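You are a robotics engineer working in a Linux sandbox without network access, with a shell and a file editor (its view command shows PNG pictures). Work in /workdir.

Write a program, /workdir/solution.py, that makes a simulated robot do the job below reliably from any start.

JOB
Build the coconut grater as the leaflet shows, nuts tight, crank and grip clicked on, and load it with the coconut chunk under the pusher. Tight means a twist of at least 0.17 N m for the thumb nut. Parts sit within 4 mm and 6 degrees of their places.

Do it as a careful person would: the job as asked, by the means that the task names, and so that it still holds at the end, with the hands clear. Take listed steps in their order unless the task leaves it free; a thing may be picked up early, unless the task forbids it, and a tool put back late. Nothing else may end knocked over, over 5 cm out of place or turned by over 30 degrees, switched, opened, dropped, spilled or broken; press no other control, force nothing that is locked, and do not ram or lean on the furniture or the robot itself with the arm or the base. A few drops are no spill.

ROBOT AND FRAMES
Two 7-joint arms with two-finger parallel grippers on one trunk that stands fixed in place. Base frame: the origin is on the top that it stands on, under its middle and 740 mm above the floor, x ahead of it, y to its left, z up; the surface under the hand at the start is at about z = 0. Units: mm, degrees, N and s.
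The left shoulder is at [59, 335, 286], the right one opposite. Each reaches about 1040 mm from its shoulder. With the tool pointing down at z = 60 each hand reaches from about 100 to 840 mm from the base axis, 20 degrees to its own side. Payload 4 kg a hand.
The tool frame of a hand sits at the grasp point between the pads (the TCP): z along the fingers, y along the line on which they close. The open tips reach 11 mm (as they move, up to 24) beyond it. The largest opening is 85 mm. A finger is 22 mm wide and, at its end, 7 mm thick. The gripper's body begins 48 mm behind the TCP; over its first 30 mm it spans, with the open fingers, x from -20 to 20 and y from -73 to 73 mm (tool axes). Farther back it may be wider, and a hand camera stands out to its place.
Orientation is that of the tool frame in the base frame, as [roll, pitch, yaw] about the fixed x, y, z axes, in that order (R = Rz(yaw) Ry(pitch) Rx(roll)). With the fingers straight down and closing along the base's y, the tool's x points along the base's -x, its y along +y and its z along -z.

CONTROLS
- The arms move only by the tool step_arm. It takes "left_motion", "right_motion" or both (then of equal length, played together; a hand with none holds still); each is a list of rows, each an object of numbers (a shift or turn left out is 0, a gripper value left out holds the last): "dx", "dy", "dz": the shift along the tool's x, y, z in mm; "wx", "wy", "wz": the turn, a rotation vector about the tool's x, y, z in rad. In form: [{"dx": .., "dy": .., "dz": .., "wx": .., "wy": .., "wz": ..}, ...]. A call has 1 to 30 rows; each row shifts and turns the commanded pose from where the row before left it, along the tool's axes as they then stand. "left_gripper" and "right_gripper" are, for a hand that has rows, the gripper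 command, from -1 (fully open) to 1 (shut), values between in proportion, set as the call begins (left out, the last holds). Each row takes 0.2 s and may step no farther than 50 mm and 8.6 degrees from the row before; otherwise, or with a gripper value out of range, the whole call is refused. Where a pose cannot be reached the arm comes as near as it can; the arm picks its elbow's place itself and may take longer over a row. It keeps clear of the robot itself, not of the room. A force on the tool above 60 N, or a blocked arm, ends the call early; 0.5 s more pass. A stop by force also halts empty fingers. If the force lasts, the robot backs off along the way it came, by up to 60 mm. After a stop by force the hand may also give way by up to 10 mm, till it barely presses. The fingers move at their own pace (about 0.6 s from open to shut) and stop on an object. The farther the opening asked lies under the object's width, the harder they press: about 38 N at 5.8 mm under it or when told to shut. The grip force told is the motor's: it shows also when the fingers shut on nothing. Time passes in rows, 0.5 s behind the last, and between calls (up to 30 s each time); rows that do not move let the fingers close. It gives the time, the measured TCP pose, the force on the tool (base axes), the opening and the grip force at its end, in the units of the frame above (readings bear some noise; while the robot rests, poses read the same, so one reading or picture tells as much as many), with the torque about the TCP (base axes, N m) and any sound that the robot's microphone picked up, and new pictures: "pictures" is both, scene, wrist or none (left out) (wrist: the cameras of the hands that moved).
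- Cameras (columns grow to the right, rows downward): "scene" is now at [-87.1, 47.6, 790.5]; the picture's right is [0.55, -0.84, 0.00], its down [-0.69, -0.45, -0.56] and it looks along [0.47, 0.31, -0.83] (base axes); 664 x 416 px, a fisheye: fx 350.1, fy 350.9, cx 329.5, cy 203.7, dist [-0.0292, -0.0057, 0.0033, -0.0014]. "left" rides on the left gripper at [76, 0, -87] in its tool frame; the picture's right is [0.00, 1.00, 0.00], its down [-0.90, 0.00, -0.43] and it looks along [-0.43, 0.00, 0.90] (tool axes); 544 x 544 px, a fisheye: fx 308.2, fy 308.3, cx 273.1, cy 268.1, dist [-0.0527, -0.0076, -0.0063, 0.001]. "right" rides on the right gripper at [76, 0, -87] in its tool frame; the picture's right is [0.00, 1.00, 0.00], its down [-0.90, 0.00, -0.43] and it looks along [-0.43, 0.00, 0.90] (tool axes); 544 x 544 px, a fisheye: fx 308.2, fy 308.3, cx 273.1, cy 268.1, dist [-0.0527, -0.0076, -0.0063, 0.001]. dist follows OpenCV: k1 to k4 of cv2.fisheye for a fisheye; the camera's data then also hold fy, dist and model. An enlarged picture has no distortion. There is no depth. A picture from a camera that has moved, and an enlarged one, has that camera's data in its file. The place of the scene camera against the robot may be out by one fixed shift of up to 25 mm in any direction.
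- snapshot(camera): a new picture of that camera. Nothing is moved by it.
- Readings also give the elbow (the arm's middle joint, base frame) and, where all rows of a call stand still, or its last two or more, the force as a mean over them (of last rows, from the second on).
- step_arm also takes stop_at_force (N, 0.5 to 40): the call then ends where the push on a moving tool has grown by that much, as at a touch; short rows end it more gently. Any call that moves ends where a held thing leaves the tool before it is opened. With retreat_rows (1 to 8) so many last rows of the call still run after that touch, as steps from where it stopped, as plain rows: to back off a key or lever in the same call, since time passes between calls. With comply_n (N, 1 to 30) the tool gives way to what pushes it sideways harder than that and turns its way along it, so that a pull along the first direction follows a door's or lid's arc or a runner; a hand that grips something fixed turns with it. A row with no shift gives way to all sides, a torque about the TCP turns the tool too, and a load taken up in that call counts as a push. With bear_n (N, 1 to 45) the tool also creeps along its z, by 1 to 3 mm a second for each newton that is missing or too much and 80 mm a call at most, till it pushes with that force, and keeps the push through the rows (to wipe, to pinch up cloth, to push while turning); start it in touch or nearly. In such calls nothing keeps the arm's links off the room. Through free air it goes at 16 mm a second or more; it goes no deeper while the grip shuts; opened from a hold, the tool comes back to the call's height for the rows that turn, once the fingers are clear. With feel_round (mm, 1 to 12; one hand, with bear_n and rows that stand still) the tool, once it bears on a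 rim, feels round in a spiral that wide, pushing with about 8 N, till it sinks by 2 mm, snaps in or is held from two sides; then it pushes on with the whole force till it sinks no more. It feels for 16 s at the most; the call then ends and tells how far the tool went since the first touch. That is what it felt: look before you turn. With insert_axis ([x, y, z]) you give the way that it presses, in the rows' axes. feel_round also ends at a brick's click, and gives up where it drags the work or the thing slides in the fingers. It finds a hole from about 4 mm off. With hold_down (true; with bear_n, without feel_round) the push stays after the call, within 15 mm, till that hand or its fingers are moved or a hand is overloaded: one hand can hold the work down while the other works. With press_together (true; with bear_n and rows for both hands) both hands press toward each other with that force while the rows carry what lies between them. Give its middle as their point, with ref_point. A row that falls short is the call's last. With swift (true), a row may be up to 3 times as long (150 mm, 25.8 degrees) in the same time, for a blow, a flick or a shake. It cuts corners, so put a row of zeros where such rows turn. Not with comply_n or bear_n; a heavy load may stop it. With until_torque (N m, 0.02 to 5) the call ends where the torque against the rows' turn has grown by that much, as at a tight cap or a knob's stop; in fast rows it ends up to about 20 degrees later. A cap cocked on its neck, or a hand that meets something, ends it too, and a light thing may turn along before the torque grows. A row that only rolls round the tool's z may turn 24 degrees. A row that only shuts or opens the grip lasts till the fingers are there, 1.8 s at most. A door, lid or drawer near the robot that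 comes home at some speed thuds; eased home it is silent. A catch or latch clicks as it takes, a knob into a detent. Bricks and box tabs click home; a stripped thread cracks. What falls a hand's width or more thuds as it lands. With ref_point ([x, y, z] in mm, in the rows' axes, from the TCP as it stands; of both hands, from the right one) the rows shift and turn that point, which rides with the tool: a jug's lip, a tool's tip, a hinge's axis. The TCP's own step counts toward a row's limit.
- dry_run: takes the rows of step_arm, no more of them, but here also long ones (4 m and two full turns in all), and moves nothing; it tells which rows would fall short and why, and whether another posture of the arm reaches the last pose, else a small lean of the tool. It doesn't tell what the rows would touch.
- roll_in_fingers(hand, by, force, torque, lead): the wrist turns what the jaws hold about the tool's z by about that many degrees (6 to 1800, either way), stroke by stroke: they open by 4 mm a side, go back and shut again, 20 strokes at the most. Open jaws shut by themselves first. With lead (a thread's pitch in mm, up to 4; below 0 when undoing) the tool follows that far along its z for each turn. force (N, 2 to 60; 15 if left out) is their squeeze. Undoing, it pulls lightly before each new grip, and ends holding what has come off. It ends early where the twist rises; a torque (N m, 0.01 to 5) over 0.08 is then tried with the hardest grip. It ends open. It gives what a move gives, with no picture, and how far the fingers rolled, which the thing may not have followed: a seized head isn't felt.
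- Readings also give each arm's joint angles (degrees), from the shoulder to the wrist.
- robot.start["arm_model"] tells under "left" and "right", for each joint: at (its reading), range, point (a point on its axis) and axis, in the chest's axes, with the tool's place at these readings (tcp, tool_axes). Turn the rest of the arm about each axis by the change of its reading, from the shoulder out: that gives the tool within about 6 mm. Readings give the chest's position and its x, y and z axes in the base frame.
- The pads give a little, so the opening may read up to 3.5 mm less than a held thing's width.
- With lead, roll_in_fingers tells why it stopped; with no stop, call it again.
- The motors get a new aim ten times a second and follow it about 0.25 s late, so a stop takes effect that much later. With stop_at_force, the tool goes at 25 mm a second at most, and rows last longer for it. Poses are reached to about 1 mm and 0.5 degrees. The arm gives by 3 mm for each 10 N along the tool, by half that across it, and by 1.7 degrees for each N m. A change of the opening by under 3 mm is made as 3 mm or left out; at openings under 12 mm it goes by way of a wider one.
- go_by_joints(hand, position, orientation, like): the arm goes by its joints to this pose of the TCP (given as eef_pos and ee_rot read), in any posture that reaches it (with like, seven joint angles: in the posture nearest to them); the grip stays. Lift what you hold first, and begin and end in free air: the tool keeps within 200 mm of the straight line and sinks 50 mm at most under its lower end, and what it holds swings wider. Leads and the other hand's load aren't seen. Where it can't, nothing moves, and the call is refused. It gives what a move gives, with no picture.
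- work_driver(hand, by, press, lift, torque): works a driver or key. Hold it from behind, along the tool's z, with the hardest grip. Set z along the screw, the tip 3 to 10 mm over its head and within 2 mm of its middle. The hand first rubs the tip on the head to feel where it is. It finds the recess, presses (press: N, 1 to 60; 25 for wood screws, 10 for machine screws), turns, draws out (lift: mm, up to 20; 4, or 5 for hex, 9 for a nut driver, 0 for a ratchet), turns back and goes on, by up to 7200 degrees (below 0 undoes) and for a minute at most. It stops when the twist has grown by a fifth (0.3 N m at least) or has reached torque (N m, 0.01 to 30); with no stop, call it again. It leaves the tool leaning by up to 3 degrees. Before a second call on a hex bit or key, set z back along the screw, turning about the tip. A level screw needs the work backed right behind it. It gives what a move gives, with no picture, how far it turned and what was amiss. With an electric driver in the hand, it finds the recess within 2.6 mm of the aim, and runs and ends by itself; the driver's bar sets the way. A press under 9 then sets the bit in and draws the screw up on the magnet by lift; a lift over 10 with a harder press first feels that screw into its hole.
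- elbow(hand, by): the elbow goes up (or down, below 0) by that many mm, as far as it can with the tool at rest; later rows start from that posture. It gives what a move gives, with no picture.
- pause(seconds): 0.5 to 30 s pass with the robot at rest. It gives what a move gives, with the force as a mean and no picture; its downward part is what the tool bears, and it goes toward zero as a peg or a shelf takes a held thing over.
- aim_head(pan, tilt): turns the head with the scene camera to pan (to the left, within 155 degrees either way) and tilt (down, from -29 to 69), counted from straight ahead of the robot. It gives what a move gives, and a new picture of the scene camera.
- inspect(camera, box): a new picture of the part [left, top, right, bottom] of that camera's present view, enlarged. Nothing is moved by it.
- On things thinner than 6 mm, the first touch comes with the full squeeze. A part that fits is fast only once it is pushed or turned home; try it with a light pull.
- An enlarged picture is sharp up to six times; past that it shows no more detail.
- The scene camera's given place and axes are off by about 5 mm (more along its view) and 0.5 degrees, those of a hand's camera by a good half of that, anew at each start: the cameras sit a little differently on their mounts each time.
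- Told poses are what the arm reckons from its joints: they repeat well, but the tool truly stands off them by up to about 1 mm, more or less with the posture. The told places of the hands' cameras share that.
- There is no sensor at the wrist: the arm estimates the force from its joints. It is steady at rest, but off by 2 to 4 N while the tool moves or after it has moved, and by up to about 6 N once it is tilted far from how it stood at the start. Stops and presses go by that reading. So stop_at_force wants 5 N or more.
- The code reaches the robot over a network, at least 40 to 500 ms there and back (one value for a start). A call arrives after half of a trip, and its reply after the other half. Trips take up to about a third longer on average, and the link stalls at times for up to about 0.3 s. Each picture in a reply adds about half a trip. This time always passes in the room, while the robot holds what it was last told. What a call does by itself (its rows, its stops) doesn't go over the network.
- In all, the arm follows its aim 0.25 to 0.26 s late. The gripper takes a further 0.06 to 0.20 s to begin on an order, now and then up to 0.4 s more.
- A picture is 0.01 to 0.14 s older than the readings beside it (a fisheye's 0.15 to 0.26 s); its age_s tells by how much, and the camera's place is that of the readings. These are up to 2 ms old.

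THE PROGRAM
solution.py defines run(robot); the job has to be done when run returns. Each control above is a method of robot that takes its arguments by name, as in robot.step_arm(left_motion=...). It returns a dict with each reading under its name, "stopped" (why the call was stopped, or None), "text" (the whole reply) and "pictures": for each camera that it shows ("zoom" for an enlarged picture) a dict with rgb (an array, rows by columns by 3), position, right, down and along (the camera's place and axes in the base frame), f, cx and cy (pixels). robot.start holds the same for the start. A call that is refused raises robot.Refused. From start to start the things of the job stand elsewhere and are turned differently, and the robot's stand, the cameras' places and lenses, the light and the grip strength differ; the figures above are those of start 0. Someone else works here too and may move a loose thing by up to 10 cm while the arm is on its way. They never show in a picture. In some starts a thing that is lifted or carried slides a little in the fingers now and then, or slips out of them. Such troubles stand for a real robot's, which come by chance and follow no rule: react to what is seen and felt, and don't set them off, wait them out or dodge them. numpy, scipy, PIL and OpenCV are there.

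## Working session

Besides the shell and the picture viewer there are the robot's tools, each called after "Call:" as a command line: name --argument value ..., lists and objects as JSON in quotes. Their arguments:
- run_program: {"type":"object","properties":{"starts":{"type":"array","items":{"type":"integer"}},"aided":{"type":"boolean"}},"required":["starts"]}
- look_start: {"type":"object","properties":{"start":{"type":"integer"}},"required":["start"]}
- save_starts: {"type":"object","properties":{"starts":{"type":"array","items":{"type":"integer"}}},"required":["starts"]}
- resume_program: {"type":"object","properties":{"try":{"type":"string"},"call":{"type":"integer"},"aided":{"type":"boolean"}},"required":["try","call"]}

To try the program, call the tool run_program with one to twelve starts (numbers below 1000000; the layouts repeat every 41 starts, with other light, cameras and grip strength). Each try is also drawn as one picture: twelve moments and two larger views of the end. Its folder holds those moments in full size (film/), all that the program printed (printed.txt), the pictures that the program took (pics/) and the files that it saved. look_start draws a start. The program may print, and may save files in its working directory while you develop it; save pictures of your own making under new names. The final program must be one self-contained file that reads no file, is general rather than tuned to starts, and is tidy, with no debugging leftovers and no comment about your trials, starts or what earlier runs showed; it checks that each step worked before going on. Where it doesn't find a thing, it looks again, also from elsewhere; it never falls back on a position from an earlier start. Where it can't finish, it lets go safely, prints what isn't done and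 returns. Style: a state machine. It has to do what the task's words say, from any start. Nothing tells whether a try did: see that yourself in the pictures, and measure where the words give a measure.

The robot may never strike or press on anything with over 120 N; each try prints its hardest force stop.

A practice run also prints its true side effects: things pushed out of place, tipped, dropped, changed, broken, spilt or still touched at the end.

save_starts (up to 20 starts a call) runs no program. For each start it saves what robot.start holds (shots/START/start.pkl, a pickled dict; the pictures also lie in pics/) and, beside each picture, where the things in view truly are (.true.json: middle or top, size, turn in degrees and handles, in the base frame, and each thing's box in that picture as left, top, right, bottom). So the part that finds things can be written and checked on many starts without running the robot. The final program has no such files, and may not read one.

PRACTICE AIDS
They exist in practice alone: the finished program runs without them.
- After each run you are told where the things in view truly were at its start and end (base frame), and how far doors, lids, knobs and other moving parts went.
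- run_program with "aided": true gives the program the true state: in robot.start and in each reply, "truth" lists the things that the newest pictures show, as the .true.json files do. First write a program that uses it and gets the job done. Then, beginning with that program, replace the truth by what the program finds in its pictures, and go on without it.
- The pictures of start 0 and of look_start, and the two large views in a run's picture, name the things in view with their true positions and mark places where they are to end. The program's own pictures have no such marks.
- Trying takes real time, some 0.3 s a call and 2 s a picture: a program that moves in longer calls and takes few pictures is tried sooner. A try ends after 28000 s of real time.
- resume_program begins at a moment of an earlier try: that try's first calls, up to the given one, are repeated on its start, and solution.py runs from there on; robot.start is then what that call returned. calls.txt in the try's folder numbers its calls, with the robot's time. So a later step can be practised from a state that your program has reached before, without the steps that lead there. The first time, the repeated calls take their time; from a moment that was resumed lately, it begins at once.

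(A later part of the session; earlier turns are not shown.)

```bash
cd /workdir && cat src/g_plan.py
```

```text
# ----------------------------------------------------------------------------
# Postures for a path of the tool, and the way from posture to posture.
# ----------------------------------------------------------------------------

@dataclass
class Postures:
    """Postures from which an arm can follow paths: which path, the joints at its ends, the price."""
    path: np.ndarray
    first: np.ndarray
    last: np.ndarray
    price: np.ndarray


def sweep(paths, stride=14.0):
    """Paths (count, keys, 4, 4) with poses added between their keys, which differ little in turn."""
    legs = []
    for k in range(paths.shape[1] - 1):
        A, B = paths[:, k, None], paths[:, k + 1, None]
        count = math.ceil(np.linalg.norm((B - A)[..., :3, 3], axis=-1).max() / stride) + 1
        legs.append(A + np.linspace(0, 1, count)[:, None, None] * (B - A))
    return np.concatenate(legs, 1)


def placed(spheres, tools):
    return spheres[:, :3] @ np.swapaxes(tools[..., :3, :3], -1, -2) + tools[..., None, :3, 3]


def room_for(paths, spheres, solids):
    """The least clearance of spheres that ride along each path."""
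    centres = placed(spheres, sweep(paths))
    return solids.clearance(centres.reshape(-1, len(spheres), 3), spheres[:, 3], 25).reshape(len(paths), -1).min(1)


def above_table(paths, spheres):
    return (placed(spheres, paths)[..., 2] - spheres[:, 3]).min((1, 2))


def arm_clearance(chain, tools, links, solids):
    """How far the links are from the room and the table, and the hand from the upper arm."""
    hand = placed(np.array([(0, 0, -20, 0), (0, 0, -120, 0), (70, 0, -130, 0)]), tools)
    own = np.linalg.norm(hand[:, :, None] - links[:, None, :3], axis=3).min((1, 2)) - 125
    return np.minimum.reduce([solids.clearance(links, chain.radii), (links[..., 2] - chain.radii).min(1), own])


def postures(arm, paths, prices, solids, most):
    """Finds and prices the postures for the cheapest paths."""
    chain, prices = arm.chain, np.where(arm.shuns(paths).any(1), np.inf, prices)
    chosen = np.argsort(prices)[:most]
    chosen = chosen[np.isfinite(prices[chosen])]
    if not len(chosen):
        return Postures(chosen, np.zeros((0, 7)), np.zeros((0, 7)), np.zeros(0))
    index, joints = chain.seeds(paths[chosen, 0])
    path, first, price = chosen[index], None, np.zeros(len(index))
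    for k in range(paths.shape[1] if len(path) else 0):
        joints, arrived, links = chain.track(joints, paths[path, k])
        here = chain.strain(joints) + crowding(arm_clearance(chain, paths[path, k], links, solids) - 8, 45)
        price = np.maximum(price, np.where(arrived & (chain.margin(joints) > 6), here, np.inf))
        first = joints if first is None else first
    good = np.isfinite(price)
    return Postures(path[good], (joints if first is None else first)[good], joints[good], price[good] + prices[path[good]])


def effort(a, b):
    """A price for the joint travel from each of the postures a to each of b."""
    return (np.abs(a[:, None] - b) * (1.0, 1.0, 0.8, 0.8, 0.4, 0.5, 0.25)).sum(2) * 0.3


def room_in(arm, joints, solids):
    """The room that the arm, its hand and its load have in each of the postures, and the tool's poses there."""
    chain, spheres = arm.chain, arm.spheres()
    tools, points, _ = chain.forward(joints)
    centres = placed(spheres, tools)
    return np.minimum.reduce([solids.clearance(centres, spheres[:, 3]), (centres[..., 2] - spheres[:, 3]).min(1),
                              arm_clearance(chain, tools, chain.link_spheres(points), solids)]), tools


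def leg_prices(arm, starts, ends, solids):
    """Prices moves of the joints from starts to ends; one that the robot would not make directly is barred."""
    count = int(np.clip(np.abs(ends - starts).max() * 10, 8, 30))
    shares = np.linspace(0, 1, count)[:, None]
    clearance, tools = room_in(arm, (starts[:, None] + shares * (ends - starts)[:, None]).reshape(-1, 7), solids)
    clearance = clearance.reshape(len(starts), count)
    at_ends = clearance[:, :1] + shares.T * (clearance[:, -1:] - clearance[:, :1])
    needed = np.minimum(at_ends - 5, 20)
    way = tools[:, :3, 3].reshape(len(starts), count, 3)
    stray = np.linalg.norm(way - (way[:, :1] + shares * (way[:, -1:] - way[:, :1])), axis=2).max(1)
    sink = np.minimum(way[:, 0, 2], way[:, -1, 2]) - way[..., 2].min(1)
    price = 1 + 0.3 * np.abs(ends - starts).max(1) + 6 * (np.maximum(1 - clearance / 50, 0) ** 2).mean(1)
    return np.where((clearance > needed).all(1) & (stray < 170) & (sink < 35), price, np.inf)


def steps_off(tool, length):
    """Poses a short straight way off the tool's: up, back along the fingers, and all round."""
    ways = [Z, -tool[:3, 2]] + [unit(level(angle) + rise * Z) for angle in range(0, 360, 45) for rise in (0, 1)]
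    return np.array([moved(tool, length * way) for way in ways])


def forecourts(arm, posture, solids):
    """The few postures close to this one that are easiest to get to and have the most room."""
    ends = steps_off(arm.tool_at(posture), 80)
    starts = np.tile(posture, (len(ends), 1))
    found, arrived, _ = arm.chain.track(starts, ends, 8)
    prices = leg_prices(arm, starts, found, solids) + crowding(room_in(arm, found, solids)[0], 60) - 0.003 * ends[:, 2, 3]
    return found[np.argsort(np.where(arrived, prices, np.inf))[:3]]


def waypoints(arm, start, goal, solids):
    """Free postures between two others: close to them, or with the hand raised or drawn toward the middle of the room."""
    chain = arm.chain
    shares = np.linspace(0, 1, 5)[:, None]
    joints = start + shares * (goal - start)
    tools = chain.forward(joints)[0]
    line = tools[0, :3, 3] + shares * (tools[-1, :3, 3] - tools[0, :3, 3])
    middle = np.array([360, 0.45 * chain.points[0, 1], 430])
    raised = np.column_stack([line[:, :2], np.maximum(line[:, 2] + 90, 350)])
    targets = np.tile(tools, (3, 1, 1))
    targets[:, :3, 3] = np.concatenate([raised, (raised + middle) / 2, np.tile(middle, (5, 1))])
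    found, arrived, _ = chain.track(np.tile(joints, (3, 1)), targets, 8)
    found = np.concatenate([joints[1:-1], found[arrived], forecourts(arm, start, solids), forecourts(arm, goal, solids)])
    return found[(chain.margin(found) > 8) & (room_in(arm, found, solids)[0] > 15)]


def route(arm, start, goal, solids):
    """The postures by which the arm gets from start to goal, or None."""
    if leg_prices(arm, start[None], goal[None], solids)[0] < 3.2:
        return [goal]
    nodes = np.concatenate([start[None], waypoints(arm, start, goal, solids), goal[None]])
    prices = np.full((len(nodes),) * 2, np.inf)
    prices[0, 1:] = leg_prices(arm, np.tile(start, (len(nodes) - 1, 1)), nodes[1:], solids)
    prices[:-1, -1] = leg_prices(arm, nodes[:-1], np.tile(goal, (len(nodes) - 1, 1)), solids)
    if min(prices[0, -1], (prices[0] + prices[:, -1]).min()) > 6:
        for k in range(1, len(nodes) - 1):
            prices[k, 1:-1] = leg_prices(arm, np.tile(nodes[k], (len(nodes) - 2, 1)), nodes[1:-1], solids)
    totals, before = dijkstra(np.where(np.isfinite(prices), prices, 0), indices=0, return_predecessors=True)
    if not np.isfinite(totals[-1]):
        return None
    way = [len(nodes) - 1]
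    while before[way[0]] > 0:
        way.insert(0, before[way[0]])
    return list(nodes[way])


def room_toward(arm, ends, solids, begin=0.0):
    """The room that the arm keeps on short straight moves of its tool, from a share of the way on."""
    joints, arrived, links = arm.chain.track(np.tile(arm.joints, (len(ends), 1)), ends, 6)
    paths, spheres = np.stack([arm.tool + begin * (ends - arm.tool), ends], 1), arm.spheres()
    room = np.minimum.reduce([room_for(paths, spheres, solids), above_table(paths, spheres),
                              arm_clearance(arm.chain, ends, links, solids)])
    return np.where(arrived & (arm.chain.margin(joints) > 6), room, -np.inf)


def peek(arm, part, solids):
    """A pose close by from which the camera sees the host's peg, past the fingers and the part in them."""
    middle = part.host.pose @ shift(*part.peg_middle) @ swing(Z, part.way)
    spots = apply(middle, [12 * level(a) + z * part.travel * Z for a in range(0, 360, 45) for z in (-0.5, 0, 0.5)])
    screens = np.concatenate([arm.screens(), apply(part.held, part.kind.shape.triangles)])
    offsets = np.array([(x, y, 0) for x in (0, -30, -60) for y in (0, 35, -35, 70, -70)])
    tools = np.array([arm.tool @ shift(*offset) for offset in offsets])
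    room = room_toward(arm, tools, solids)
    merit = np.where(room >= min(room[0], 8) - 1, -0.001 * np.linalg.norm(offsets, axis=1), -np.inf)
    for k, T in enumerate(tools):
        camera = T @ arm.camera
        ray = middle[:3, 3] - camera[:3, 3]
        merit[k] += unhidden(apply(inverse(T), spots), arm.camera[:3, 3], screens).mean() \
            - 0.003 * angle_between(ray, -Z) - (angle_between(ray, camera[:3, 2]) > 40)
    return tools[merit.argmax()]


def vantages(arm, target, distance, slants):
    """Tool poses from which the camera sees a point clear of the fingers, priced by how far off the slants they are."""
    ways = [Z] + [apply(turn(level(a), tilt), Z) for tilt in (15, 30, 45, 58) for a in range(0, 360, 30)]
    tools = [tool_pose(target + distance * way, -way, level(roll)) @ turn(X, -19) @ inverse(arm.camera)
             for way in ways for roll in range(0, 360, 45)]
    return np.array(tools), np.repeat([(min(angle_between(way, s) for s in slants) / 15) ** 2 for way in ways], 8)


def arm_solids(arm, *all_joints, margin=0.0):
    """The room that an arm takes up in these postures."""
    chain = arm.chain
    hand = np.array([(0, 0, -5, 36), (0, 34, -62, 40), (0, -34, -62, 40), (0, 0, -115, 52), (0, 0, -160, 52),
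                     (85, 0, -104, 32), (64, 0, -158, 52)], float)
    tools, points, _ = chain.forward(np.array(all_joints))
    centres = np.concatenate([chain.link_spheres(points), placed(hand, tools)], 1)
    radii = np.concatenate([chain.radii, hand[:, 3]]) + margin
    return Solids(balls=[np.append(centre, radius) for posture in centres for centre, radius in zip(posture, radii)])
```

```bash
cd /workdir && cat src/k_job.py | sed -n 1,300p
```

```text
# ----------------------------------------------------------------------------
# The job, as a state machine.
# ----------------------------------------------------------------------------

class State(Enum):
    START = auto()
    SURVEY = auto()
    SEARCH = auto()
    STUDY = auto()
    CHOOSE = auto()
    APPROACH = auto()
    GRASP = auto()
    SHIFT_BASE = auto()
    LIFT = auto()
    CARRY = auto()
    SET_DOWN = auto()
    STEADY = auto()
    ALIGN = auto()
    INSERT = auto()
    SCREW = auto()
    CLICK = auto()
    RELEASE = auto()
    VERIFY = auto()
    GO_TO_CRANK = auto()
    TURN_CRANK = auto()
    RECOVER = auto()
    FINISH = auto()
    DONE = auto()


class Job:
    MOST_MISHAPS = 30
    NUT_TORQUE = 0.24

    def __init__(self, robot):
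        self.scene = Scene()
        self.body = Body(robot, self.scene)
        self.scout = Scout(self.body, self.scene)
        self.link, self.arms = self.body.link, self.body.arms
        self.part = self.plan = self.home = self.free_force = self.base_goal = self.helper = None
        self.plans = []
        self.mishaps = self.turnings = 0

    def run(self, state=State.START):
        while state is not State.DONE:
            try:
                state = getattr(self, state.name.lower())()
            except Exception as mishap:
                print(f'{state.name.lower()}: {mishap}')
                self.mishaps += 1
                excess = self.mishaps - self.MOST_MISHAPS
                state = State.RECOVER if excess < 4 else State.FINISH if excess < 7 else State.DONE
        left = [part.kind.label for part in self.scene.parts if not part.fitted]
        print('Not done: ' + ', '.join(left) if left else 'The grater is built and loaded.')

    @property
    def arm(self):
        return self.plan.arm

    # ----- What the states share -----

    def sight(self, view, part, guess, spread, laden=False):
        """Looks for a part near a guess, if laden with all that is fitted on it; tells how well it matches."""
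        group, kind = (self.scene.group(part), self.scene.appearance(part)) if laden else ([part], part.kind)
        frame = guess if part.fitted and part.host else None
        found, score = locate([self.scene.screened(view, *group)], kind.shape, guess, spread, frame)
        if score > 0.55 * part.kind.par:
            self.scene.move(part, found)
        return score / part.kind.par

    def sight_seated(self, view, part, slack=0.0):
        """Looks for a fitted part within its play on its seat; the crank may also stand at another angle."""
        spread = (*np.maximum(part.play[:5], slack), 0 if part.kind.turned else max(part.play[5], slack))
        if part.swings and not self.sight_swing(view, part):
            return 0.0
        return self.sight(view, part, part.target @ turn(Z, part.swung if part.swings else 0), spread, True)

    def sight_swing(self, view, crank):
        """Looks for the crank's handle at every angle that it may have; tells whether one of them stands out."""
        shape = self.scene.appearance(crank).shape.about(self.scene.grip.peg_middle, 38)
        view = self.scene.screened(view, *self.scene.group(crank))
        tried = [locate([view], shape, T, (0.8, 0.8, 1.2, 0, 0, 4), T, seeds=1) for T in crank.swing_range()]
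        found, score = max(tried, key=lambda entry: entry[1])
        clear = score > max(0.45, *(other + 0.1 for T, other in tried if gap(T, found)[1] > 18))
        if clear:
            self.scene.move(crank, found)
        return clear

    def sight_peg(self, arm, part):
        """Looks closely at the peg that the part goes onto, and sets the host by it; tells how well it matches."""
        host = part.host
        view = arm.look(apply(host.pose, part.peg_middle + part.peg * np.array([X, -X, Y, -Y, Z, -Z])))
        freedom = ((0.6, 0.6, 1.2, 0, 0, 2), host.pose) if host.swings else ((1.5, 1.5, 0.4, 0, 0, 0), None)
        found, score = locate([self.scene.screened(view, host)], host.kind.shape.about(part.peg_middle, part.peg), host.pose, *freedom)
        if score > 0.5:
            self.scene.move(host, found)
        return score

    def sight_hold(self, view):
        """Finds how the part lies in the fingers; tells whether that is still near enough to the grasp meant."""
        part, arm = self.part, self.arm
        if not self.holding():
            raise Mishap(f'the {part.kind.label} has left the fingers')
        part.pose = arm.tool @ part.held
        view = self.scene.screened(view, part)
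        pinch = arm.tool @ shift(0, 0, tip_reach(arm.width) - 8)
        found, score = locate([view], part.kind.shape, part.pose, (1.5, 0.7, 1, 1, 2, 1), pinch)
        if score < 0.85 * part.kind.par:
            slid, better = locate([view], part.kind.shape, part.pose, (6, 0.7, 7, 1, 17, 1), pinch, seeds=6)
            found = slid if better > score + 0.08 else found
        if part.kind.tip:
            tipped, score = locate([view], part.kind.shape.about(*part.kind.tip), found, (0.15, 0.7, 0.15, 0.7, 5, 0.7), pinch)
            found = tipped if score > 0.6 else found
        part.pose, part.held = found, inverse(arm.tool) @ found
        arm.load = cover(part.kind.solids, part.held)
        distance, angle = gap(pinch, found @ self.plan.grasp.tool @ inverse(arm.tool) @ pinch)
        return distance < 4.5 and angle < 9

    def holding(self):
        return self.arm.width > max(self.plan.grasp.width - 4, 2) and self.arm.reading('grip_force') > 5

    def let_go(self, lean=np.zeros(3)):
        """Opens the fingers where they are, or leaning by so much on the part, and draws them back."""
        arm, tool = self.arm, moved(self.arm.tool, lean)
        arm.follow(paced(arm.aim, tool, 4) + [tool])
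        arm.set_jaws(self.plan.grasp.opening)
        self.part.held, arm.load, arm.way_out = None, np.zeros((0, 4)), [tool @ LOOK]
        arm.glide(tool @ shift(0, 0, -30), stride=10)
        arm.glide(tool @ LOOK)
        arm.way_out = []

    def let_go_of_chute(self):
        if self.helper:
            arm, grasp, self.helper = self.helper.arm, self.helper.grasp, None
            tool = self.scene.hood.ideal @ grasp.tool
            if gap(arm.tool, tool)[0] < 15:
                arm.follow(paced(arm.aim, tool, 4) + [tool])
            arm.set_jaws(grasp.opening)
            arm.back_out()

    def push_on(self, most):
        """Pushes the part one step harder, giving way to the sides and rocking it so that it cannot jam.

        Tells whether the push is still under the most, and the part's seat has not given way.
        """
        part, arm, way = self.part, self.arm, self.part.inward
        force = arm.force - self.free_force
        push = -force @ way
        if push > most or (arm.tool - self.home)[:3, 3] @ way > 13:
            return False
        sideways = force + push * way
        sideways *= 0.2 * max(1 - 3 / max(np.linalg.norm(sideways), 1), 0)
        aim = pose(arm.aim[:3, 3] + 2.5 * way + sideways, (self.home @ inverse(arm.tool) @ arm.aim)[:3, :3])
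        pivot, sway = part.held @ shift(0, 0, part.travel / 2), np.radians(np.clip(push / 8, 0, 3))
        rocks = [aim @ pivot @ from_twist(sway * np.array([0, 0, 0, c, 0.5 * s, 1.5 * s])) @ inverse(pivot)
                 for c, s, _ in map(level, range(0, 361, 45))]
        return not arm.follow([aim] + (rocks if push > 10 else []) + [aim] * 3)

    def lead_round(self):
        """Leads the crank's handle round to where it hangs, and on by as much as a stiff crank lags behind."""
        arm, crank, offsets = self.arm, self.scene.grip.host, handle_arc(self.scene.grip)
        arc = [moved(arm.aim, offset - offsets[0]) for offset in offsets]
        rows = [T for A, B in zip(arc, arc[1:]) for T in paced(A, B, 4.5)]
        if not arm.follow(rows + rows[-1:], stop_at_force=35) and self.holding():
            onward = unit(offsets[-1] - offsets[-2])
            beyond = moved(arm.aim, onward * np.clip(-arm.force @ onward - 1.5, 0, 10))
            arm.follow(paced(arm.aim, beyond, 3) + [beyond])
            self.scene.move(crank, crank.pose @ turn(Z, -crank.swung))

    def lose(self, part):
        part.lost, self.scout.sightings = True, []

    def fail(self, what):
        self.part.failures.append((self.arm.side, self.plan.grasp))
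        raise Mishap(f'the {self.part.kind.label} {what}')

    # ----- Finding the parts -----

    def start(self):
        """Parks the arms, finds how their cameras sit, and from them the table's edges."""
        ys = [arm.tool[1, 3] for arm in self.arms]
        self.scene.furnish(np.linspace(min(-425, ys[1] - 90), max(442, ys[0] + 90), 6), np.full(6, 490.0))
        if not self.body.park_both():
            raise Mishap('the arms find no way to their rests')
        for arm in self.arms:
            if arm.width < OPEN - 2:
                arm.set_jaws(OPEN)
            if not (arm.calibrate() or arm.calibrate()):
                print(f'the {arm.side} camera is used as told')
        self.scene.furnish(*table_edges([self.scout.overview(arm) for arm in self.arms]))
        return State.SURVEY

    def survey(self):
        """Looks over the whole table for the parts, and for how high everything else stands."""
        overviews = [self.scout.look_over(target, 470, Z) for target in self.scene.lookouts]
        if sum(overview is not None for overview in overviews) < 5:
            raise Mishap('the table cannot be looked over')
        self.scene.heights = heights([overview for overview in overviews if overview], self.scene.area)
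        self.scout.assign()
        return State.CHOOSE

    def search(self):
        """Looks for a missing part: where it was last, on the plate, then all over the table, from above and aslant."""
        scene, scout = self.scene, self.scout
        part = next(part for part in scene.parts if part.lost)
        slants = [Z, apply(turn(X, 30), Z), apply(turn(X, -30), Z)]
        places, first = scene.lookouts, []
        if part.pose is not None:
            last = np.append(part.middle[:2], 20)
            places = sorted(places, key=lambda place: np.linalg.norm(place - last))
            first = [partial(scout.look_over, last, 420, slant, True) for slant in slants[:2]]
        looks = [partial(scout.look_over, place, 430, slant, part.pose is not None or slant is not Z)
                 for slant in slants for place in places]
        if first and scene.base.known:
            sides = [partial(scout.look_over_plate, scene.base.pose[:3, :3] @ (0.3, side, 1.4)) for side in (-1, 1)]
            looks = sides + looks if np.linalg.norm(last - scene.base.middle) < 230 else looks + sides
        for look in first + looks:
            if scout.assign():
                return State.CHOOSE
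            look()
        return State.CHOOSE if scout.assign() else State.FINISH

    def study(self):
        doubtful = [part for part in self.scene.parts if part.doubtful]
        part = min(doubtful, key=lambda p: min(np.linalg.norm(arm.tool[:3, 3] - p.middle) + 200 * arm.resting for arm in self.arms))
        genuine = self.scout.study(part)
        part.doubtful, part.rivals = False, []
        if not genuine:
            self.scene.decoys.append(Sighting(part.kind, part.pose))
            part.lost = True
            self.scene.sort_clutter()
            raise Mishap(f'what was taken for the {part.kind.label} is something else')
        return State.CHOOSE

    # ----- Fetching -----

    def errands(self):
        """The parts that might be fetched next, the most pressing first."""
        scene, due = self.scene, self.scene.due
        if due is scene.parts[1] and not scene.base.checked:
            self.base_goal = better_base(scene, self.arms) if scene.base.moves < 2 else None
            scene.base.checked = True
        if self.base_goal is not None:
            yield from in_the_way(scene, self.base_goal)
            yield scene.base
            self.base_goal = None
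        for part in scene.parts:
            if not part.fitted and part is not due and not part.checked and cornered(scene, part, self.arms):
                yield part
        yield due
        yield from blockers(scene, due, self.arms)

    def choose(self):
        if any(part.doubtful for part in self.scene.parts):
            return State.STUDY
        if any(part.lost for part in self.scene.parts):
            return State.SEARCH
        grip = self.scene.grip
        askew, tries = (4, 4) if grip.fitted else (10, 2)
        if grip.host.fitted and abs(grip.host.swung) > askew and self.turnings < tries:
            return State.GO_TO_CRANK
        for part in self.errands() if self.scene.due else ():
            self.plans = Planner(self.scene, part, self.arms).fetch_plans()
            if self.plans:
                self.part = part
                return State.APPROACH
        return State.FINISH

    def approach(self):
        for self.plan in self.plans:
            if self.body.reach(self.arm, self.plan.first):
                return State.GRASP
            self.part.failures.append((self.arm.side, self.plan.grasp))
        raise Mishap(f'there is no way to the {self.part.kind.label}')

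    def grasp(self):
        """Closes in on the part in two steps, looking before each, and grips it."""
        part, arm, grasp = self.part, self.arm, self.plan.grasp
        arm.set_jaws(grasp.opening)
        arm.way_out = [arm.tool]
        for slack, least in ((4, 0.66), (1.2, 0.55)):
            if self.sight(arm.look(part.corners()), part, part.pose, on_table(part.kind, part.pose, slack, 1.3 * slack)) < least:
                self.lose(part)
                self.fail('is not where it was')
            tool = part.pose @ self.plan.turned @ grasp.tool
            if slack > 2:
                arm.glide(tool @ shift(0, 0, -45))
        if arm.feel(tool, 10) and gap(arm.tool, tool)[0] > 2:
            self.lose(part)
            self.fail('or something beside it met the fingers')
        arm.set_jaws(grasp.width - 3 if part.kind.delicate else 0)
        if not self.holding():
            arm.follow([arm.aim] * 2)
        if not self.holding() or arm.width > grasp.width + 4:
            self.lose(part)
            self.fail('is not between the fingers')
        if part is self.scene.base:
            return State.SHIFT_BASE
        arm.way_out = [drawn_out(part, arm.aim)]
        part.pose = part.pose @ self.plan.turned
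```

```bash
cd /workdir && cat src/k_job.py | sed -n 300,580p
```

```text
        part.pose = part.pose @ self.plan.turned
        part.held = inverse(arm.tool) @ part.pose
        arm.load = cover(part.kind.solids, part.held)
        return State.LIFT

    def shift_base(self):
        """Slides the base a little, to where there is room for the crank."""
        base, arm = self.part, self.arm
        goal = self.base_goal @ inverse(base.pose) @ arm.aim
        arm.follow(paced(arm.aim, moved(arm.aim, 3 * Z), 2) + paced(moved(arm.aim, 3 * Z), moved(goal, 3 * Z), 4) + [goal] * 2)
        self.scene.move(base, self.base_goal)
        self.base_goal, base.doubtful = None, True
        base.moves += 1
        self.let_go()
        self.sight(arm.look(base.corners()), base, base.pose, (14, 14, 0, 0, 0, 8))
        for part in self.scene.parts:
            part.checked = False
        return State.CHOOSE

    def lift(self):
        top = self.arm.way_out[0]
        self.arm.glide(between(self.arm.aim, top, [0.2])[0], stride=8)
        self.arm.glide(top)
        self.arm.way_out = []
        return State.CARRY

    def carry(self):
        """Takes the part over its seat, or over a free spot if it has to be gripped anew."""
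        part, arm, grasp = self.part, self.arm, self.plan.grasp
        firm = self.sight_hold(arm.look(part.corners(arm.tool @ part.held)))
        fitting = grasp.fitting and firm and part.misses < 4 and self.scene.base.known and self.mishaps < self.MOST_MISHAPS
        for plan in Planner(self.scene, part, self.arms).carry_plans(arm, replace(grasp, tool=inverse(part.held), fitting=fitting)):
            if self.body.reach(arm, plan.first):
                self.plan = replace(plan, grasp=grasp)
                return State.SET_DOWN if plan.spot is not None else State.STEADY if plan.helper else State.ALIGN
        part.misses += 2
        self.fail('cannot be carried on')

    def set_down(self):
        part, arm = self.part, self.arm
        before = part.held
        self.sight_hold(arm.look(part.corners(arm.tool @ part.held)))
        if gap(before, part.held)[1] > 8:
            return State.CARRY
        spot = self.plan.spot @ self.plan.turned
        tool = spot @ inverse(part.held)
        arm.way_out = [arm.tool]
        arm.glide(moved(tool, 25 * Z))
        arm.feel(moved(tool, -2 * Z), 7, 3.5)
        part.pose, part.checked, part.misses = spot, False, 0
        part.moves += 1
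        self.let_go()
        if self.sight(arm.look(part.corners()), part, spot, on_table(part.kind, spot, 6, 10)) < 0.66:
            self.lose(part)
        return State.CHOOSE if self.mishaps < self.MOST_MISHAPS and part.moves < 10 else State.FINISH

    # ----- Fitting -----

    def steady(self):
        """The other hand grips the chute, which squares the grater's head, and bears down on it."""
        plan, base = self.plan.helper, self.scene.base
        arm = plan.arm
        if not self.body.travel(arm, plan.first):
            self.fail('leaves the other hand no way to the chute')
        arm.set_jaws(plan.grasp.opening)
        self.sight_base(arm)
        tool = self.scene.hood.ideal @ plan.grasp.tool
        self.helper, arm.way_out = plan, [arm.tool]
        arm.glide(tool @ shift(0, 0, -45))
        if arm.feel(tool, 10) and gap(arm.tool, tool)[0] > 4:
            raise Mishap('the fingers met the chute')
        arm.set_jaws(0)
        if abs(arm.width - plan.grasp.width) > 4:
            raise Mishap('the chute is not between the fingers')
        arm.follow([moved(tool, -depth * Z) for depth in (2, 4, 6, 8, 8)])
        return State.TURN_CRANK if self.part.fitted else State.ALIGN

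    def sight_base(self, arm):
        """Checks that the grater stands where it did, and follows it if it has slid; tells how well it matches."""
        base = self.scene.base
        view = arm.look(base.corners())
        merit = self.sight(view, base, base.pose, base.play)
        if merit < 0.55 and self.sight(view, base, base.pose, (12, 12, 0, 0, 0, 6), True) > 0.55:
            merit = self.sight(view, base, base.pose, base.play)
        return merit

    def align(self):
        """Finds how the part lies in the fingers and, from there or from close by, where its seat is."""
        part, arm, host, other = self.part, self.arm, self.part.host, self.body.other(self.arm)
        held, target, hover = part.held, part.target, arm.aim
        if not self.sight_hold(arm.look(part.corners(arm.tool @ held))) or gap(held, part.held)[1] > 5:
            self.let_go_of_chute()
            return State.CARRY
        merits = [1.0 if self.helper else self.sight_base(arm)]
        if part.peg:
            arm.way_out = [hover]
            arm.glide(peek(arm, part, self.scene.around() + self.scene.built() + arm_solids(other, other.joints)))
            part.pose = arm.tool @ part.held
        view = arm.look(np.concatenate([host.extent(), part.corners(part.target)]))
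        merits += [self.sight_seated(view, p) for p in host.lineage[1:]]
        merits.append(self.sight(view, host, host.pose, (0.7, 0.7, 0.3, 0.3, 0.3, 0 if host.kind.turned else 0.7)))
        if part.peg:
            self.sight_peg(arm, part)
            arm.glide(hover)
        if max(merits) < 0.55:
            self.lose(self.scene.base)
            raise Mishap('the grater is not where it was')
        if gap(target, part.target)[0] > 15:
            raise Mishap(f'the {host.kind.label} has moved')
        return State.INSERT

    def insert(self):
        """Feels the part into its seat; after two misses it aims a little to one side."""
        part, arm, way, base = self.part, self.arm, self.part.inward, self.scene.base
        aside = swing(Z, way)[:3, :3] @ level(137.5 * len(part.failures)) * (1.2 if part.misses > 1 else 0)
        turned = self.plan.turned @ turn(Z, STROKE if part.fastening == 'screws' else 0)

        def path():
            self.home = moved(part.target @ turned @ inverse(part.held), aside)
            return fit_path(part, self.home)[:3]

        hover, before, end = path()
        arm.way_out = [hover]
        arm.glide(before)
        arm.way_out = [before, hover]
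        if part.host is base:
            stood, part.pose = base.pose, arm.tool @ part.held
            if self.sight_base(arm) < 0.45 or gap(stood, base.pose)[0] > 8:
                raise Mishap('the base has moved')
            _, before, end = path()
        self.link.heard, self.free_force = '', arm.force
        near, beyond = moved(end, -3 * way), moved(end, (0 if part.fastening == 'drops' else 4) * way)
        rows = paced(arm.aim, before, 3) + paced(before, near, 2.5 if part.fastening == 'screws' else 3.5) + paced(near, beyond, 1.2)
        arm.follow(rows, stop_at_force=8)
        short = (end - arm.tool)[:3, 3] @ way
        if not self.holding() or short > {'screws': 8, 'clicks': 6}.get(part.fastening, 5):
            part.misses += 1
            self.fail(f'stopped {short:.0f} mm short of its seat')
        if part.fastening == 'rests' and short > 0:
            arm.follow(paced(arm.aim, moved(arm.aim, (short + 0.5) * way), 1.5))
        return {'screws': State.SCREW, 'clicks': State.CLICK}.get(part.fastening, State.RELEASE)

    def screw(self):
        """Runs the nut down in light strokes that slip when it is snug, then tightens it to a measured twist."""
        part, arm, opening = self.part, self.arm, self.plan.grasp.width + 8
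        height = (self.home - arm.tool)[:3, 3] @ part.inward
        square = moved(part.target @ self.plan.turned @ self.plan.grasp.tool, -part.inward * (height - 1.5))

        def at(*shares):
            return [square @ turn(Z, STROKE * share) for share in shares]

        arm.follow(paced(arm.aim, *at(-1), 2) + at(-1, -2 / 3, -1 / 3, 0, 1 / 3, 2 / 3, 1))
        for strokes in (43, 8, 8, 16):
            for _ in range(strokes):
                arm.follow(between(arm.aim, *at(-1), (0, 1 / 3, 2 / 3, 1)), opening)
                arm.follow(at(-1, -1 / 3, 1 / 3, 1), self.plan.grasp.width - 2.5)
            arm.follow(at(1, 1 / 3, -1 / 3, -1, -1), opening)
            reply = self.link.call('roll_in_fingers', hand=arm.side, by=1.7 * STROKE, torque=self.NUT_TORQUE, lead=1)
            arm.aim = arm.tool
            tight = 'rose to the torque' in reply['text']
            if tight:
                break
        arm.glide(*at(0))
        if not tight:
            self.let_go()
            part.pose = moved(part.target, -part.inward * height)
            self.fail('does not get tight')
        return State.RELEASE

    def click(self):
        """Pushes harder step by step until the part snaps on; the grip then leads the crank to where it hangs."""
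        part, arm = self.part, self.arm
        for _ in range(22):
            if 'snap' in self.link.heard or not self.push_on(46):
                break
        arm.follow(paced(arm.aim, self.home, 4) + [self.home] * 2)
        if 'snap' not in self.link.heard and not arm.feel(moved(self.home, -9 * part.inward), 8, 2):
            part.misses += 2
            self.fail('does not click on')
        if part.host.swings and 1.5 < abs(part.host.swung) < 15:
            self.lead_round()
        return State.RELEASE

    def release(self):
        part = self.part
        part.pose = part.target @ (self.plan.turned if part.swings else np.eye(4))
        self.let_go(part.inward * (2 if part.fastening == 'slides' else 0))
        part.fitted = True
        self.let_go_of_chute()
        return State.VERIFY

    def seated(self, view):
        """Tells whether the picture shows the part on its seat."""
        part = self.part
        for p in part.host.lineage[1:]:
            self.sight_seated(view, p)
        return self.sight_seated(view, part, 1.5) > 0.6 and gap(part.pose, part.target)[0] < part.slack

    def verify(self):
        """Looks whether the part is on its seat: from where the hand is, then from above, then aslant."""
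        part, arm = self.part, self.arm
        rise = 8 if part.fastening == 'drops' else 1.5
        for slant in (None, Z, *(part.host.pose[:3, :3] @ unit((1, side, rise)) for side in (1, -1))):
            arm = arm if slant is None else self.body.see(part.middle, 290, [slant])
            if arm and self.seated(arm.look(np.concatenate([part.extent(), part.host.extent()]))):
                return State.CHOOSE
        part.fitted = False
        self.lose(part)
        self.fail('is not on its seat')

    def go_to_crank(self):
        self.part = self.scene.grip.host
        self.turnings += 1
        for self.plan in Planner(self.scene, self.part, self.arms).swing_plans():
            if self.body.reach(self.arm, self.plan.first):
                return State.STEADY
        return State.CHOOSE

    def turn_crank(self):
        """Takes the crank by its handle and leads it round till it hangs."""
        grip, crank, arm, grasp = self.scene.grip, self.part, self.arm, self.plan.grasp
        swung = crank.swung
        arm.set_jaws(grasp.opening)
        if self.seated(arm.look(np.concatenate([crank.extent(), crank.host.extent()]))) and abs(crank.swung - swung) < 10:
            tool = pose(grip.target[:3, 3], grip.ideal[:3, :3]) @ self.plan.turned @ grasp.tool
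            arm.way_out = [arm.tool]
            arm.glide(tool @ shift(0, 0, -40))
            arm.feel(tool, 10)
            arm.set_jaws(grasp.width - 4)
            if self.holding():
                self.lead_round()
            self.let_go()
            self.seated(arm.look(np.concatenate([crank.extent(), crank.host.extent()])))
        self.let_go_of_chute()
        return State.CHOOSE

    # ----- Mishaps, and the end -----

    def recover(self):
        """Gets the hands clear, and goes on with what is still held or else with a fresh look."""
        part = self.part
        for arm in self.arms:
            arm.aim = arm.tool
        if self.scene.heights is None:
            return State.START if self.mishaps < 3 else State.FINISH
        if part and part.held is not None and not self.holding():
            part.pose = moved(self.arm.tool @ part.held, -(self.arm.tool[2, 3] - 20) * Z)
            part.held, self.arm.load = None, np.zeros((0, 4))
            self.lose(part)
        if self.plan:
            if part.held is None:
                self.arm.set_jaws(self.plan.grasp.opening)
            if not self.arm.back_out() and part.held is not None:
                self.part.pose = self.arm.tool @ part.held
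                self.let_go()
            self.let_go_of_chute()
        if part and part.held is not None:
            return State.CARRY
        return State.CHOOSE if self.mishaps < self.MOST_MISHAPS else State.FINISH

    def finish(self):
        """Lowers what is still held till it touches down, lets go of everything and parks the arms."""
        self.let_go_of_chute()
        if self.part and self.part.held is not None:
            self.arm.feel(moved(self.arm.tool, -self.arm.tool[2, 3] * Z), 7)
            self.let_go()
        self.body.park_both()
        return State.DONE


def run(robot):
    Job(robot).run()
```

```bash
cd /workdir && cat src/j_body.py src/f_arm.py
```

```text
# ----------------------------------------------------------------------------
# The two arms moving about, and looking for the parts.
# ----------------------------------------------------------------------------

class Body:
    def __init__(self, robot, scene):
        self.link, self.scene = Link(robot), scene
        self.arms = [Arm(self.link, side) for side in ('left', 'right')]

    def other(self, arm):
        return self.arms[arm is self.arms[0]]

    def travel(self, arm, joints):
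        """Takes the arm to a posture, if there is a way; after a refusal in other legs, and farther from the other arm."""
        other = self.other(arm)
        for attempt in range(3):
            if np.abs(arm.joints - joints).max() < 0.01:
                return True
            solids = self.scene.around() + self.scene.built() + arm_solids(other, other.joints, margin=35 * attempt)
            way = route(arm, arm.joints, joints, solids)
            if way is None and self.edge_away(arm, solids):
                way = route(arm, arm.joints, joints, solids)
            if way is None:
                return False
            if all(arm.go(posture, attempt) for posture in way):
                return True
            if other.resting and np.array_equal(arm.balked, joints) and joints is not arm.rest:
                arm.shunned.append(arm.tool_at(joints))
                return False
        return False

    def edge_away(self, arm, solids):
        """Moves a hemmed-in hand a short straight way to where it has more room; tells whether it did."""
        ends = steps_off(arm.tool, 70)
        here = room_toward(arm, arm.tool[None], solids)[0]
        room = np.where(room_toward(arm, ends, solids) > min(here, 5) - 1, room_toward(arm, ends, solids, 0.8), -np.inf)
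        if not room.max() > here + 5:
            return False
        arm.feel(ends[room.argmax()], 15)
        return True

    def park(self, arm):
        return arm.resting or self.travel(arm, arm.rest)

    def park_both(self):
        return all([self.park(arm) for arm in self.arms + self.arms[:1]][1:])

    def reach(self, arm, joints):
        """Parks the other arm and takes this one to a posture, by way of its own rest if need be."""
        if arm.shuns(arm.tool_at(joints)) or not (self.park(self.other(arm)) or self.park_both()):
            return False
        if self.travel(arm, joints):
            return True
        return not (arm.resting or arm.shuns(arm.tool_at(joints))) and self.park(arm) and self.travel(arm, joints)

    def see(self, target, distance, slants):
        """Brings a hand's camera to where it sees a point from about one of the slants; gives that arm."""
        solids, choices = self.scene.around() + self.scene.built(), []
        for arm in self.arms:
            other = self.other(arm)
            tools, prices = vantages(arm, target, distance, slants)
            prices = prices + crowding(room_for(np.stack([tools, tools], 1), arm.spheres(), solids) - 5, 20)
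            found = postures(arm, tools[:, None], prices, solids + arm_solids(other, other.rest), 200)
            totals = found.price + effort(arm.joints[None], found.first)[0] + (0 if other.resting else 1)
            choices += [(totals[k], arm, found.first[k]) for k in np.argsort(totals)[:3]]
        return next((arm for _, arm, joints in sorted(choices, key=lambda c: c[0]) if self.reach(arm, joints)), None)


class Scout:
    """Finds the parts on the table."""

    FAIR, SURE = 0.66, 0.92

    def __init__(self, body, scene):
        self.body, self.scene = body, scene
        self.sightings = []

    def overview(self, arm):
        other = self.body.other(arm)
        return Overview(arm.look_wide(), (STAND + arm_solids(other, other.joints)).hulls())

    def look_over(self, target, distance, slant, all_rests=False):
        """Looks for the missing parts round a point, enlarging each thing that is not yet known."""
        scene = self.scene
        arm = self.body.see(target, distance, [slant])
        if arm is None:
            return None
        overview, tried = self.overview(arm), []
        kinds = dict.fromkeys(scene.appearance(part) for part in scene.parts if part.lost)
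        wanted = [(kind, rest) for kind in kinds for rest in kind.rests[:None if all_rests else kind.usual]]
        for _ in range(20):
            known = [part.corners() for part in scene.parts if part.known] + \
                    [apply(s.pose, s.kind.shape.corners) for s in self.sightings if s.merit > self.SURE]
            blob = next((b for b in overview.blobs(scene.area, known) if np.linalg.norm(b.mean(0) - target) < 0.57 * distance
                         and all(np.linalg.norm(b.mean(0) - middle) > 6 for middle in tried)), None)
            if blob is None:
                break
            tried.append(blob.mean(0))
            self.examine(arm, blob, wanted)
        return overview

    def look_over_plate(self, slant):
        """Looks whether a missing part has fallen on the base's plate."""
        scene = self.scene
        arm = self.body.see(scene.base.middle, 340, [slant])
        if arm is None:
            return
        view = arm.look(scene.base.corners())
        known = [apply(part.pose, piece.vertices) for part in scene.parts[1:] if part.known
                 for piece in part.kind.shape.pieces if len(piece.vertices)]
        wanted = [(part.kind, rest) for part in scene.parts if part.lost for rest in part.kind.rests]
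        for blob in plate_blobs(view, scene.base.pose, known):
            self.examine(arm, blob, wanted)

    def examine(self, arm, blob, wanted):
        view = arm.look(np.concatenate([blob + 14 * level(angle) for angle in range(0, 360, 90)]))
        sighting = recognise(view, blob, wanted)
        if sighting and sighting.merit > self.FAIR:
            self.sightings.append(sighting)

    def assign(self):
        """Takes the best sightings for the missing parts; tells whether there was any."""
        scene, found = self.scene, False
        for sighting in sorted(self.sightings, key=lambda s: -s.merit):
            part = next((p for p in scene.parts if p.lost and p.kind.label == sighting.kind.label), None)
            if part is None:
                continue
            decoys = [decoy for decoy in scene.decoys if decoy.kind is part.kind and sighting.clashes(decoy)]
            if not any(sighting.clashes(p) for p in scene.parts if p.known) and (sighting.merit > self.SURE or not decoys):
                self.sightings.remove(sighting)
                scene.decoys = [decoy for decoy in scene.decoys if decoy not in decoys]
                part.doubtful = bool(sighting.merit < self.SURE or sighting.rivals or part.kind.twin or part is scene.base)
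                scene.move(part, sighting.pose)
                part.rivals, part.lost, part.checked, found = sighting.rivals, False, False, True
        if found:
            scene.sort_clutter()
        return found

    def study(self, part):
        """Looks closely, and aslant, whether a part is what it was taken for and which way round it lies."""
        kind, poses = self.scene.appearance(part), [part.pose, *part.rivals]
        slants = [apply(turn(level(a), 38 if part.rivals else 25), Z) for a in range(0, 360, 90)]
        if kind.twin:
            slants = unit(kind.twin[1]) @ part.pose[:3, :3].T
        merit = votes = 0.0

        def refined(T):
            found, score = locate([view], kind.shape, T, on_table(kind, T, 4, 5))
            return Sighting(kind, found if score > 0.6 * kind.par else T, merit_of(view, kind, found, score))

        for _ in range(3 if kind.twin else 2):
            arm = self.body.see(part.middle, 250 + 0.8 * kind.shape.radius, slants)
            if arm is None:
                return True
            view = arm.look(np.concatenate([apply(T, kind.shape.corners) for T in poses]))
            view = self.scene.screened(view, *self.scene.group(part))
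            pair = [max(map(refined, poses), key=lambda sighting: sighting.merit)]
            if kind.twin:
                pair.append(refined(pair[0].pose @ kind.twin[0]))
            votes += preference(view, kind, pair[0].pose, pair[1].pose) if kind.twin else 100
            merit, poses = max(merit, *(sighting.merit for sighting in pair)), [pair[0].pose]
            if merit > 0.85 and abs(votes) > 20:
                break
            slants = [s for s in slants if angle_between(s, view.eye - part.middle) > 30] or slants
        self.scene.move(part, pair[0 if votes > 0 else 1].pose)
        return merit > 0.75


# ----------------------------------------------------------------------------
# Moving an arm and looking through its camera.
# ----------------------------------------------------------------------------

class Link:
    """The robot and its latest readings."""

    def __init__(self, robot):
        self.robot, self.readings = robot, dict(robot.start)
        self.heard = ''

    def call(self, control, **arguments):
        reply = getattr(self.robot, control)(**arguments)
        self.readings.update(reply)
        self.heard += ' '.join(line for line in reply['text'].splitlines() if line.startswith('heard'))
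        return reply


def between(A, B, shares):
    """Poses on the straight way from A to B."""
    twist = to_twist(inverse(A) @ B)
    return [A @ from_twist(share * twist) for share in shares]


def eased(A, B, stride):
    """Rows of at most stride mm and a few degrees from A to B, starting and ending gently."""
    distance, angle = gap(A, B)
    count = math.ceil(max(distance / stride, angle / 4.5, 1e-3))
    weights = np.array([0.5] + [1.0] * (count - 1) + [0.35, 0.15])
    return between(A, B, np.cumsum(weights) / weights.sum())


def paced(A, B, stride):
    count = math.ceil(max(gap(A, B)[0] / stride, gap(A, B)[1] / 3, 1e-3))
    return between(A, B, np.arange(1, count + 1) / count)


class Arm:
    def __init__(self, link, side):
        self.link, self.side = link, side
        self.chain = Chain(link.readings, side)
        self.aim = self.tool
        self.lens = View(link.readings['pictures'][side])
        self.camera = inverse(self.tool) @ self.lens.told
        self.mount = np.eye(4)
        self.load = np.zeros((0, 4))
        self.way_out, self.shunned, self.balked = [], [], None
        self.rest = np.radians([0, -15, 0, 68, 0, 92, 0]) * self.chain.signs

    def reading(self, name):
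        return np.array(self.link.readings[f'{self.side}_{name}'], float)

    @property
    def tool(self):
        return pose(self.reading('eef_pos'), Rotation.from_euler('xyz', self.reading('ee_rot'), degrees=True).as_matrix())

    @property
    def joints(self):
        return np.radians(self.reading('joint angles'))

    @property
    def width(self):
        return float(np.clip(self.reading('grip_width'), 0, OPEN))

    @property
    def force(self):
        return self.reading('wrist_force')

    @property
    def resting(self):
        return bool(np.abs(self.joints - self.rest).max() < 0.2)

    def tool_at(self, joints):
        return self.chain.forward(joints[None])[0][0]

    def spheres(self):
        return np.concatenate([hand_spheres(self.width), self.load])

    def shuns(self, tools):
        """Tells which poses of the tool are like one that the robot has refused to go to."""
        like = np.zeros(tools.shape[:-2], bool)
        for T in self.shunned:
            like |= (np.linalg.norm((tools - T)[..., :3, 3], axis=-1) < 25) & ((tools * T)[..., :3, :3].sum((-1, -2)) > 2.93)
        return like

    def screens(self):
        """The triangles of the gripper, in its own frame."""
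        return np.concatenate([linkage(self.width), Shape(pads(self.width)).triangles])

    def follow(self, poses, width=None, **options):
        """Goes through the poses, one a row. Tells why the arm was stopped, if it was."""
        if width is not None:
            options[f'{self.side}_gripper'] = float(np.clip(1 - 2 * width / OPEN, -1, 1))
        for first in range(0, len(poses), 30):
            rows = []
            for T in poses[first:first + 30]:
                twist = to_twist(inverse(self.aim) @ T).round(7)
                rows.append(dict(zip(('dx', 'dy', 'dz', 'wx', 'wy', 'wz'), twist.tolist())))
                self.aim = T
            stopped = self.link.call('step_arm', **{f'{self.side}_motion': rows}, **options)['stopped']
            if stopped:
                self.aim = self.tool
                return stopped
        return None

    def glide(self, *targets, stride=28.0, width=None):
        """Goes through free air, straight from target to target."""
        poses = [T for A, B in zip((self.aim, *targets), targets) for T in eased(A, B, stride)]
        stopped = self.follow(poses + poses[-1:], width)
        if stopped or gap(self.tool, targets[-1])[0] > 4:
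            self.aim = self.tool
            raise Mishap(f'the {self.side} arm did not get through')

    def feel(self, target, force, stride=5.0):
        """Goes slowly toward the target; tells whether something stopped it."""
        return bool(self.follow(paced(self.aim, target, stride), stop_at_force=force))

    def set_jaws(self, width):
        self.follow([self.aim] * 3, width)

    def back_out(self):
        """Goes gently back along the way that the hand came in by."""
        self.aim, targets, self.way_out = self.tool, self.way_out, []
        return not any(self.feel(target, 25) for target in targets)

    def go(self, goal, more_legs=0):
        """Goes straight to a posture by the joints, in legs so short that the robot keeps to that way."""
        start, self.balked = self.joints, None
        count = math.ceil((np.abs(goal - start) / np.radians((40, 40, 40, 40, 40, 40, 80))).max()) + more_legs
        for joints in np.linspace(start, goal, count + 1)[1:]:
            T = self.tool_at(joints)
            angles = Rotation.from_matrix(T[:3, :3]).as_euler('xyz', degrees=True)
            try:
                stopped = self.link.call('go_by_joints', hand=self.side, position=T[:3, 3].tolist(),
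                                         orientation=angles.tolist(), like=np.degrees(joints).tolist())['stopped']
            except self.link.robot.Refused:
                self.balked = joints
                return False
            self.aim = self.tool
            if stopped:
                raise Mishap(f'the {self.side} arm was stopped on its way')
            if np.abs(self.joints - joints).max() > 0.2:
                return False
        return True

    def look(self, points):
        """An enlarged picture that holds these points."""
        self.lens.pose = self.tool @ self.camera @ self.mount
        pixels = np.clip(self.lens.project(points), 0, self.lens.size - 1)
        side = int(np.clip(np.ptp(pixels, axis=0).max() + 24, 110, self.lens.size.min()))
        corner = np.clip((pixels.min(0) + pixels.max(0) - side) // 2, 0, self.lens.size - side).astype(int)
        reply = self.link.call('inspect', camera=self.side, box=[*corner.tolist(), *(corner + side).tolist()])
        return self.view(reply['pictures']['zoom'])

    def look_wide(self):
        return self.view(self.link.call('snapshot', camera=self.side)['pictures'][self.side])

    def view(self, picture):
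        view = View(picture, self.mount)
        view.screens = apply(self.tool, self.screens())
        return view

    def calibrate(self):
        """Finds how the camera sits on the hand from where it sees the open pads, with their rubber faces."""
        width, self.mount = float(self.reading('grip_width')), np.eye(4)
        views = [self.look(apply(self.tool, pad.vertices)) for pad in pads(width)]
        shape, camera = Shape(pads(width, (0.4, 1.95, 7.1))), views[0].told
        for view in views:
            view.screens = np.zeros((0, 3, 3))
        seen, _ = locate(views, shape, self.tool, (2.5, 2.5, 4.5, 0, 0, 0), camera, seeds=5)
        local = inverse(camera) @ self.tool
        sights = [(view, shape, lambda values: camera @ from_twist(values) @ local) for view in views]
        error, score = fit(sights, (3, 3, 5, 0.005, 0.005, 0.005), (0.7, 0.5, 0.35, 0.35),
                           to_twist(inverse(camera) @ seen @ inverse(local)))
        if score > 0.6:
            self.mount = inverse(from_twist(error))
        return score > 0.6


class Mishap(Exception):
    """Something did not go as planned."""
```

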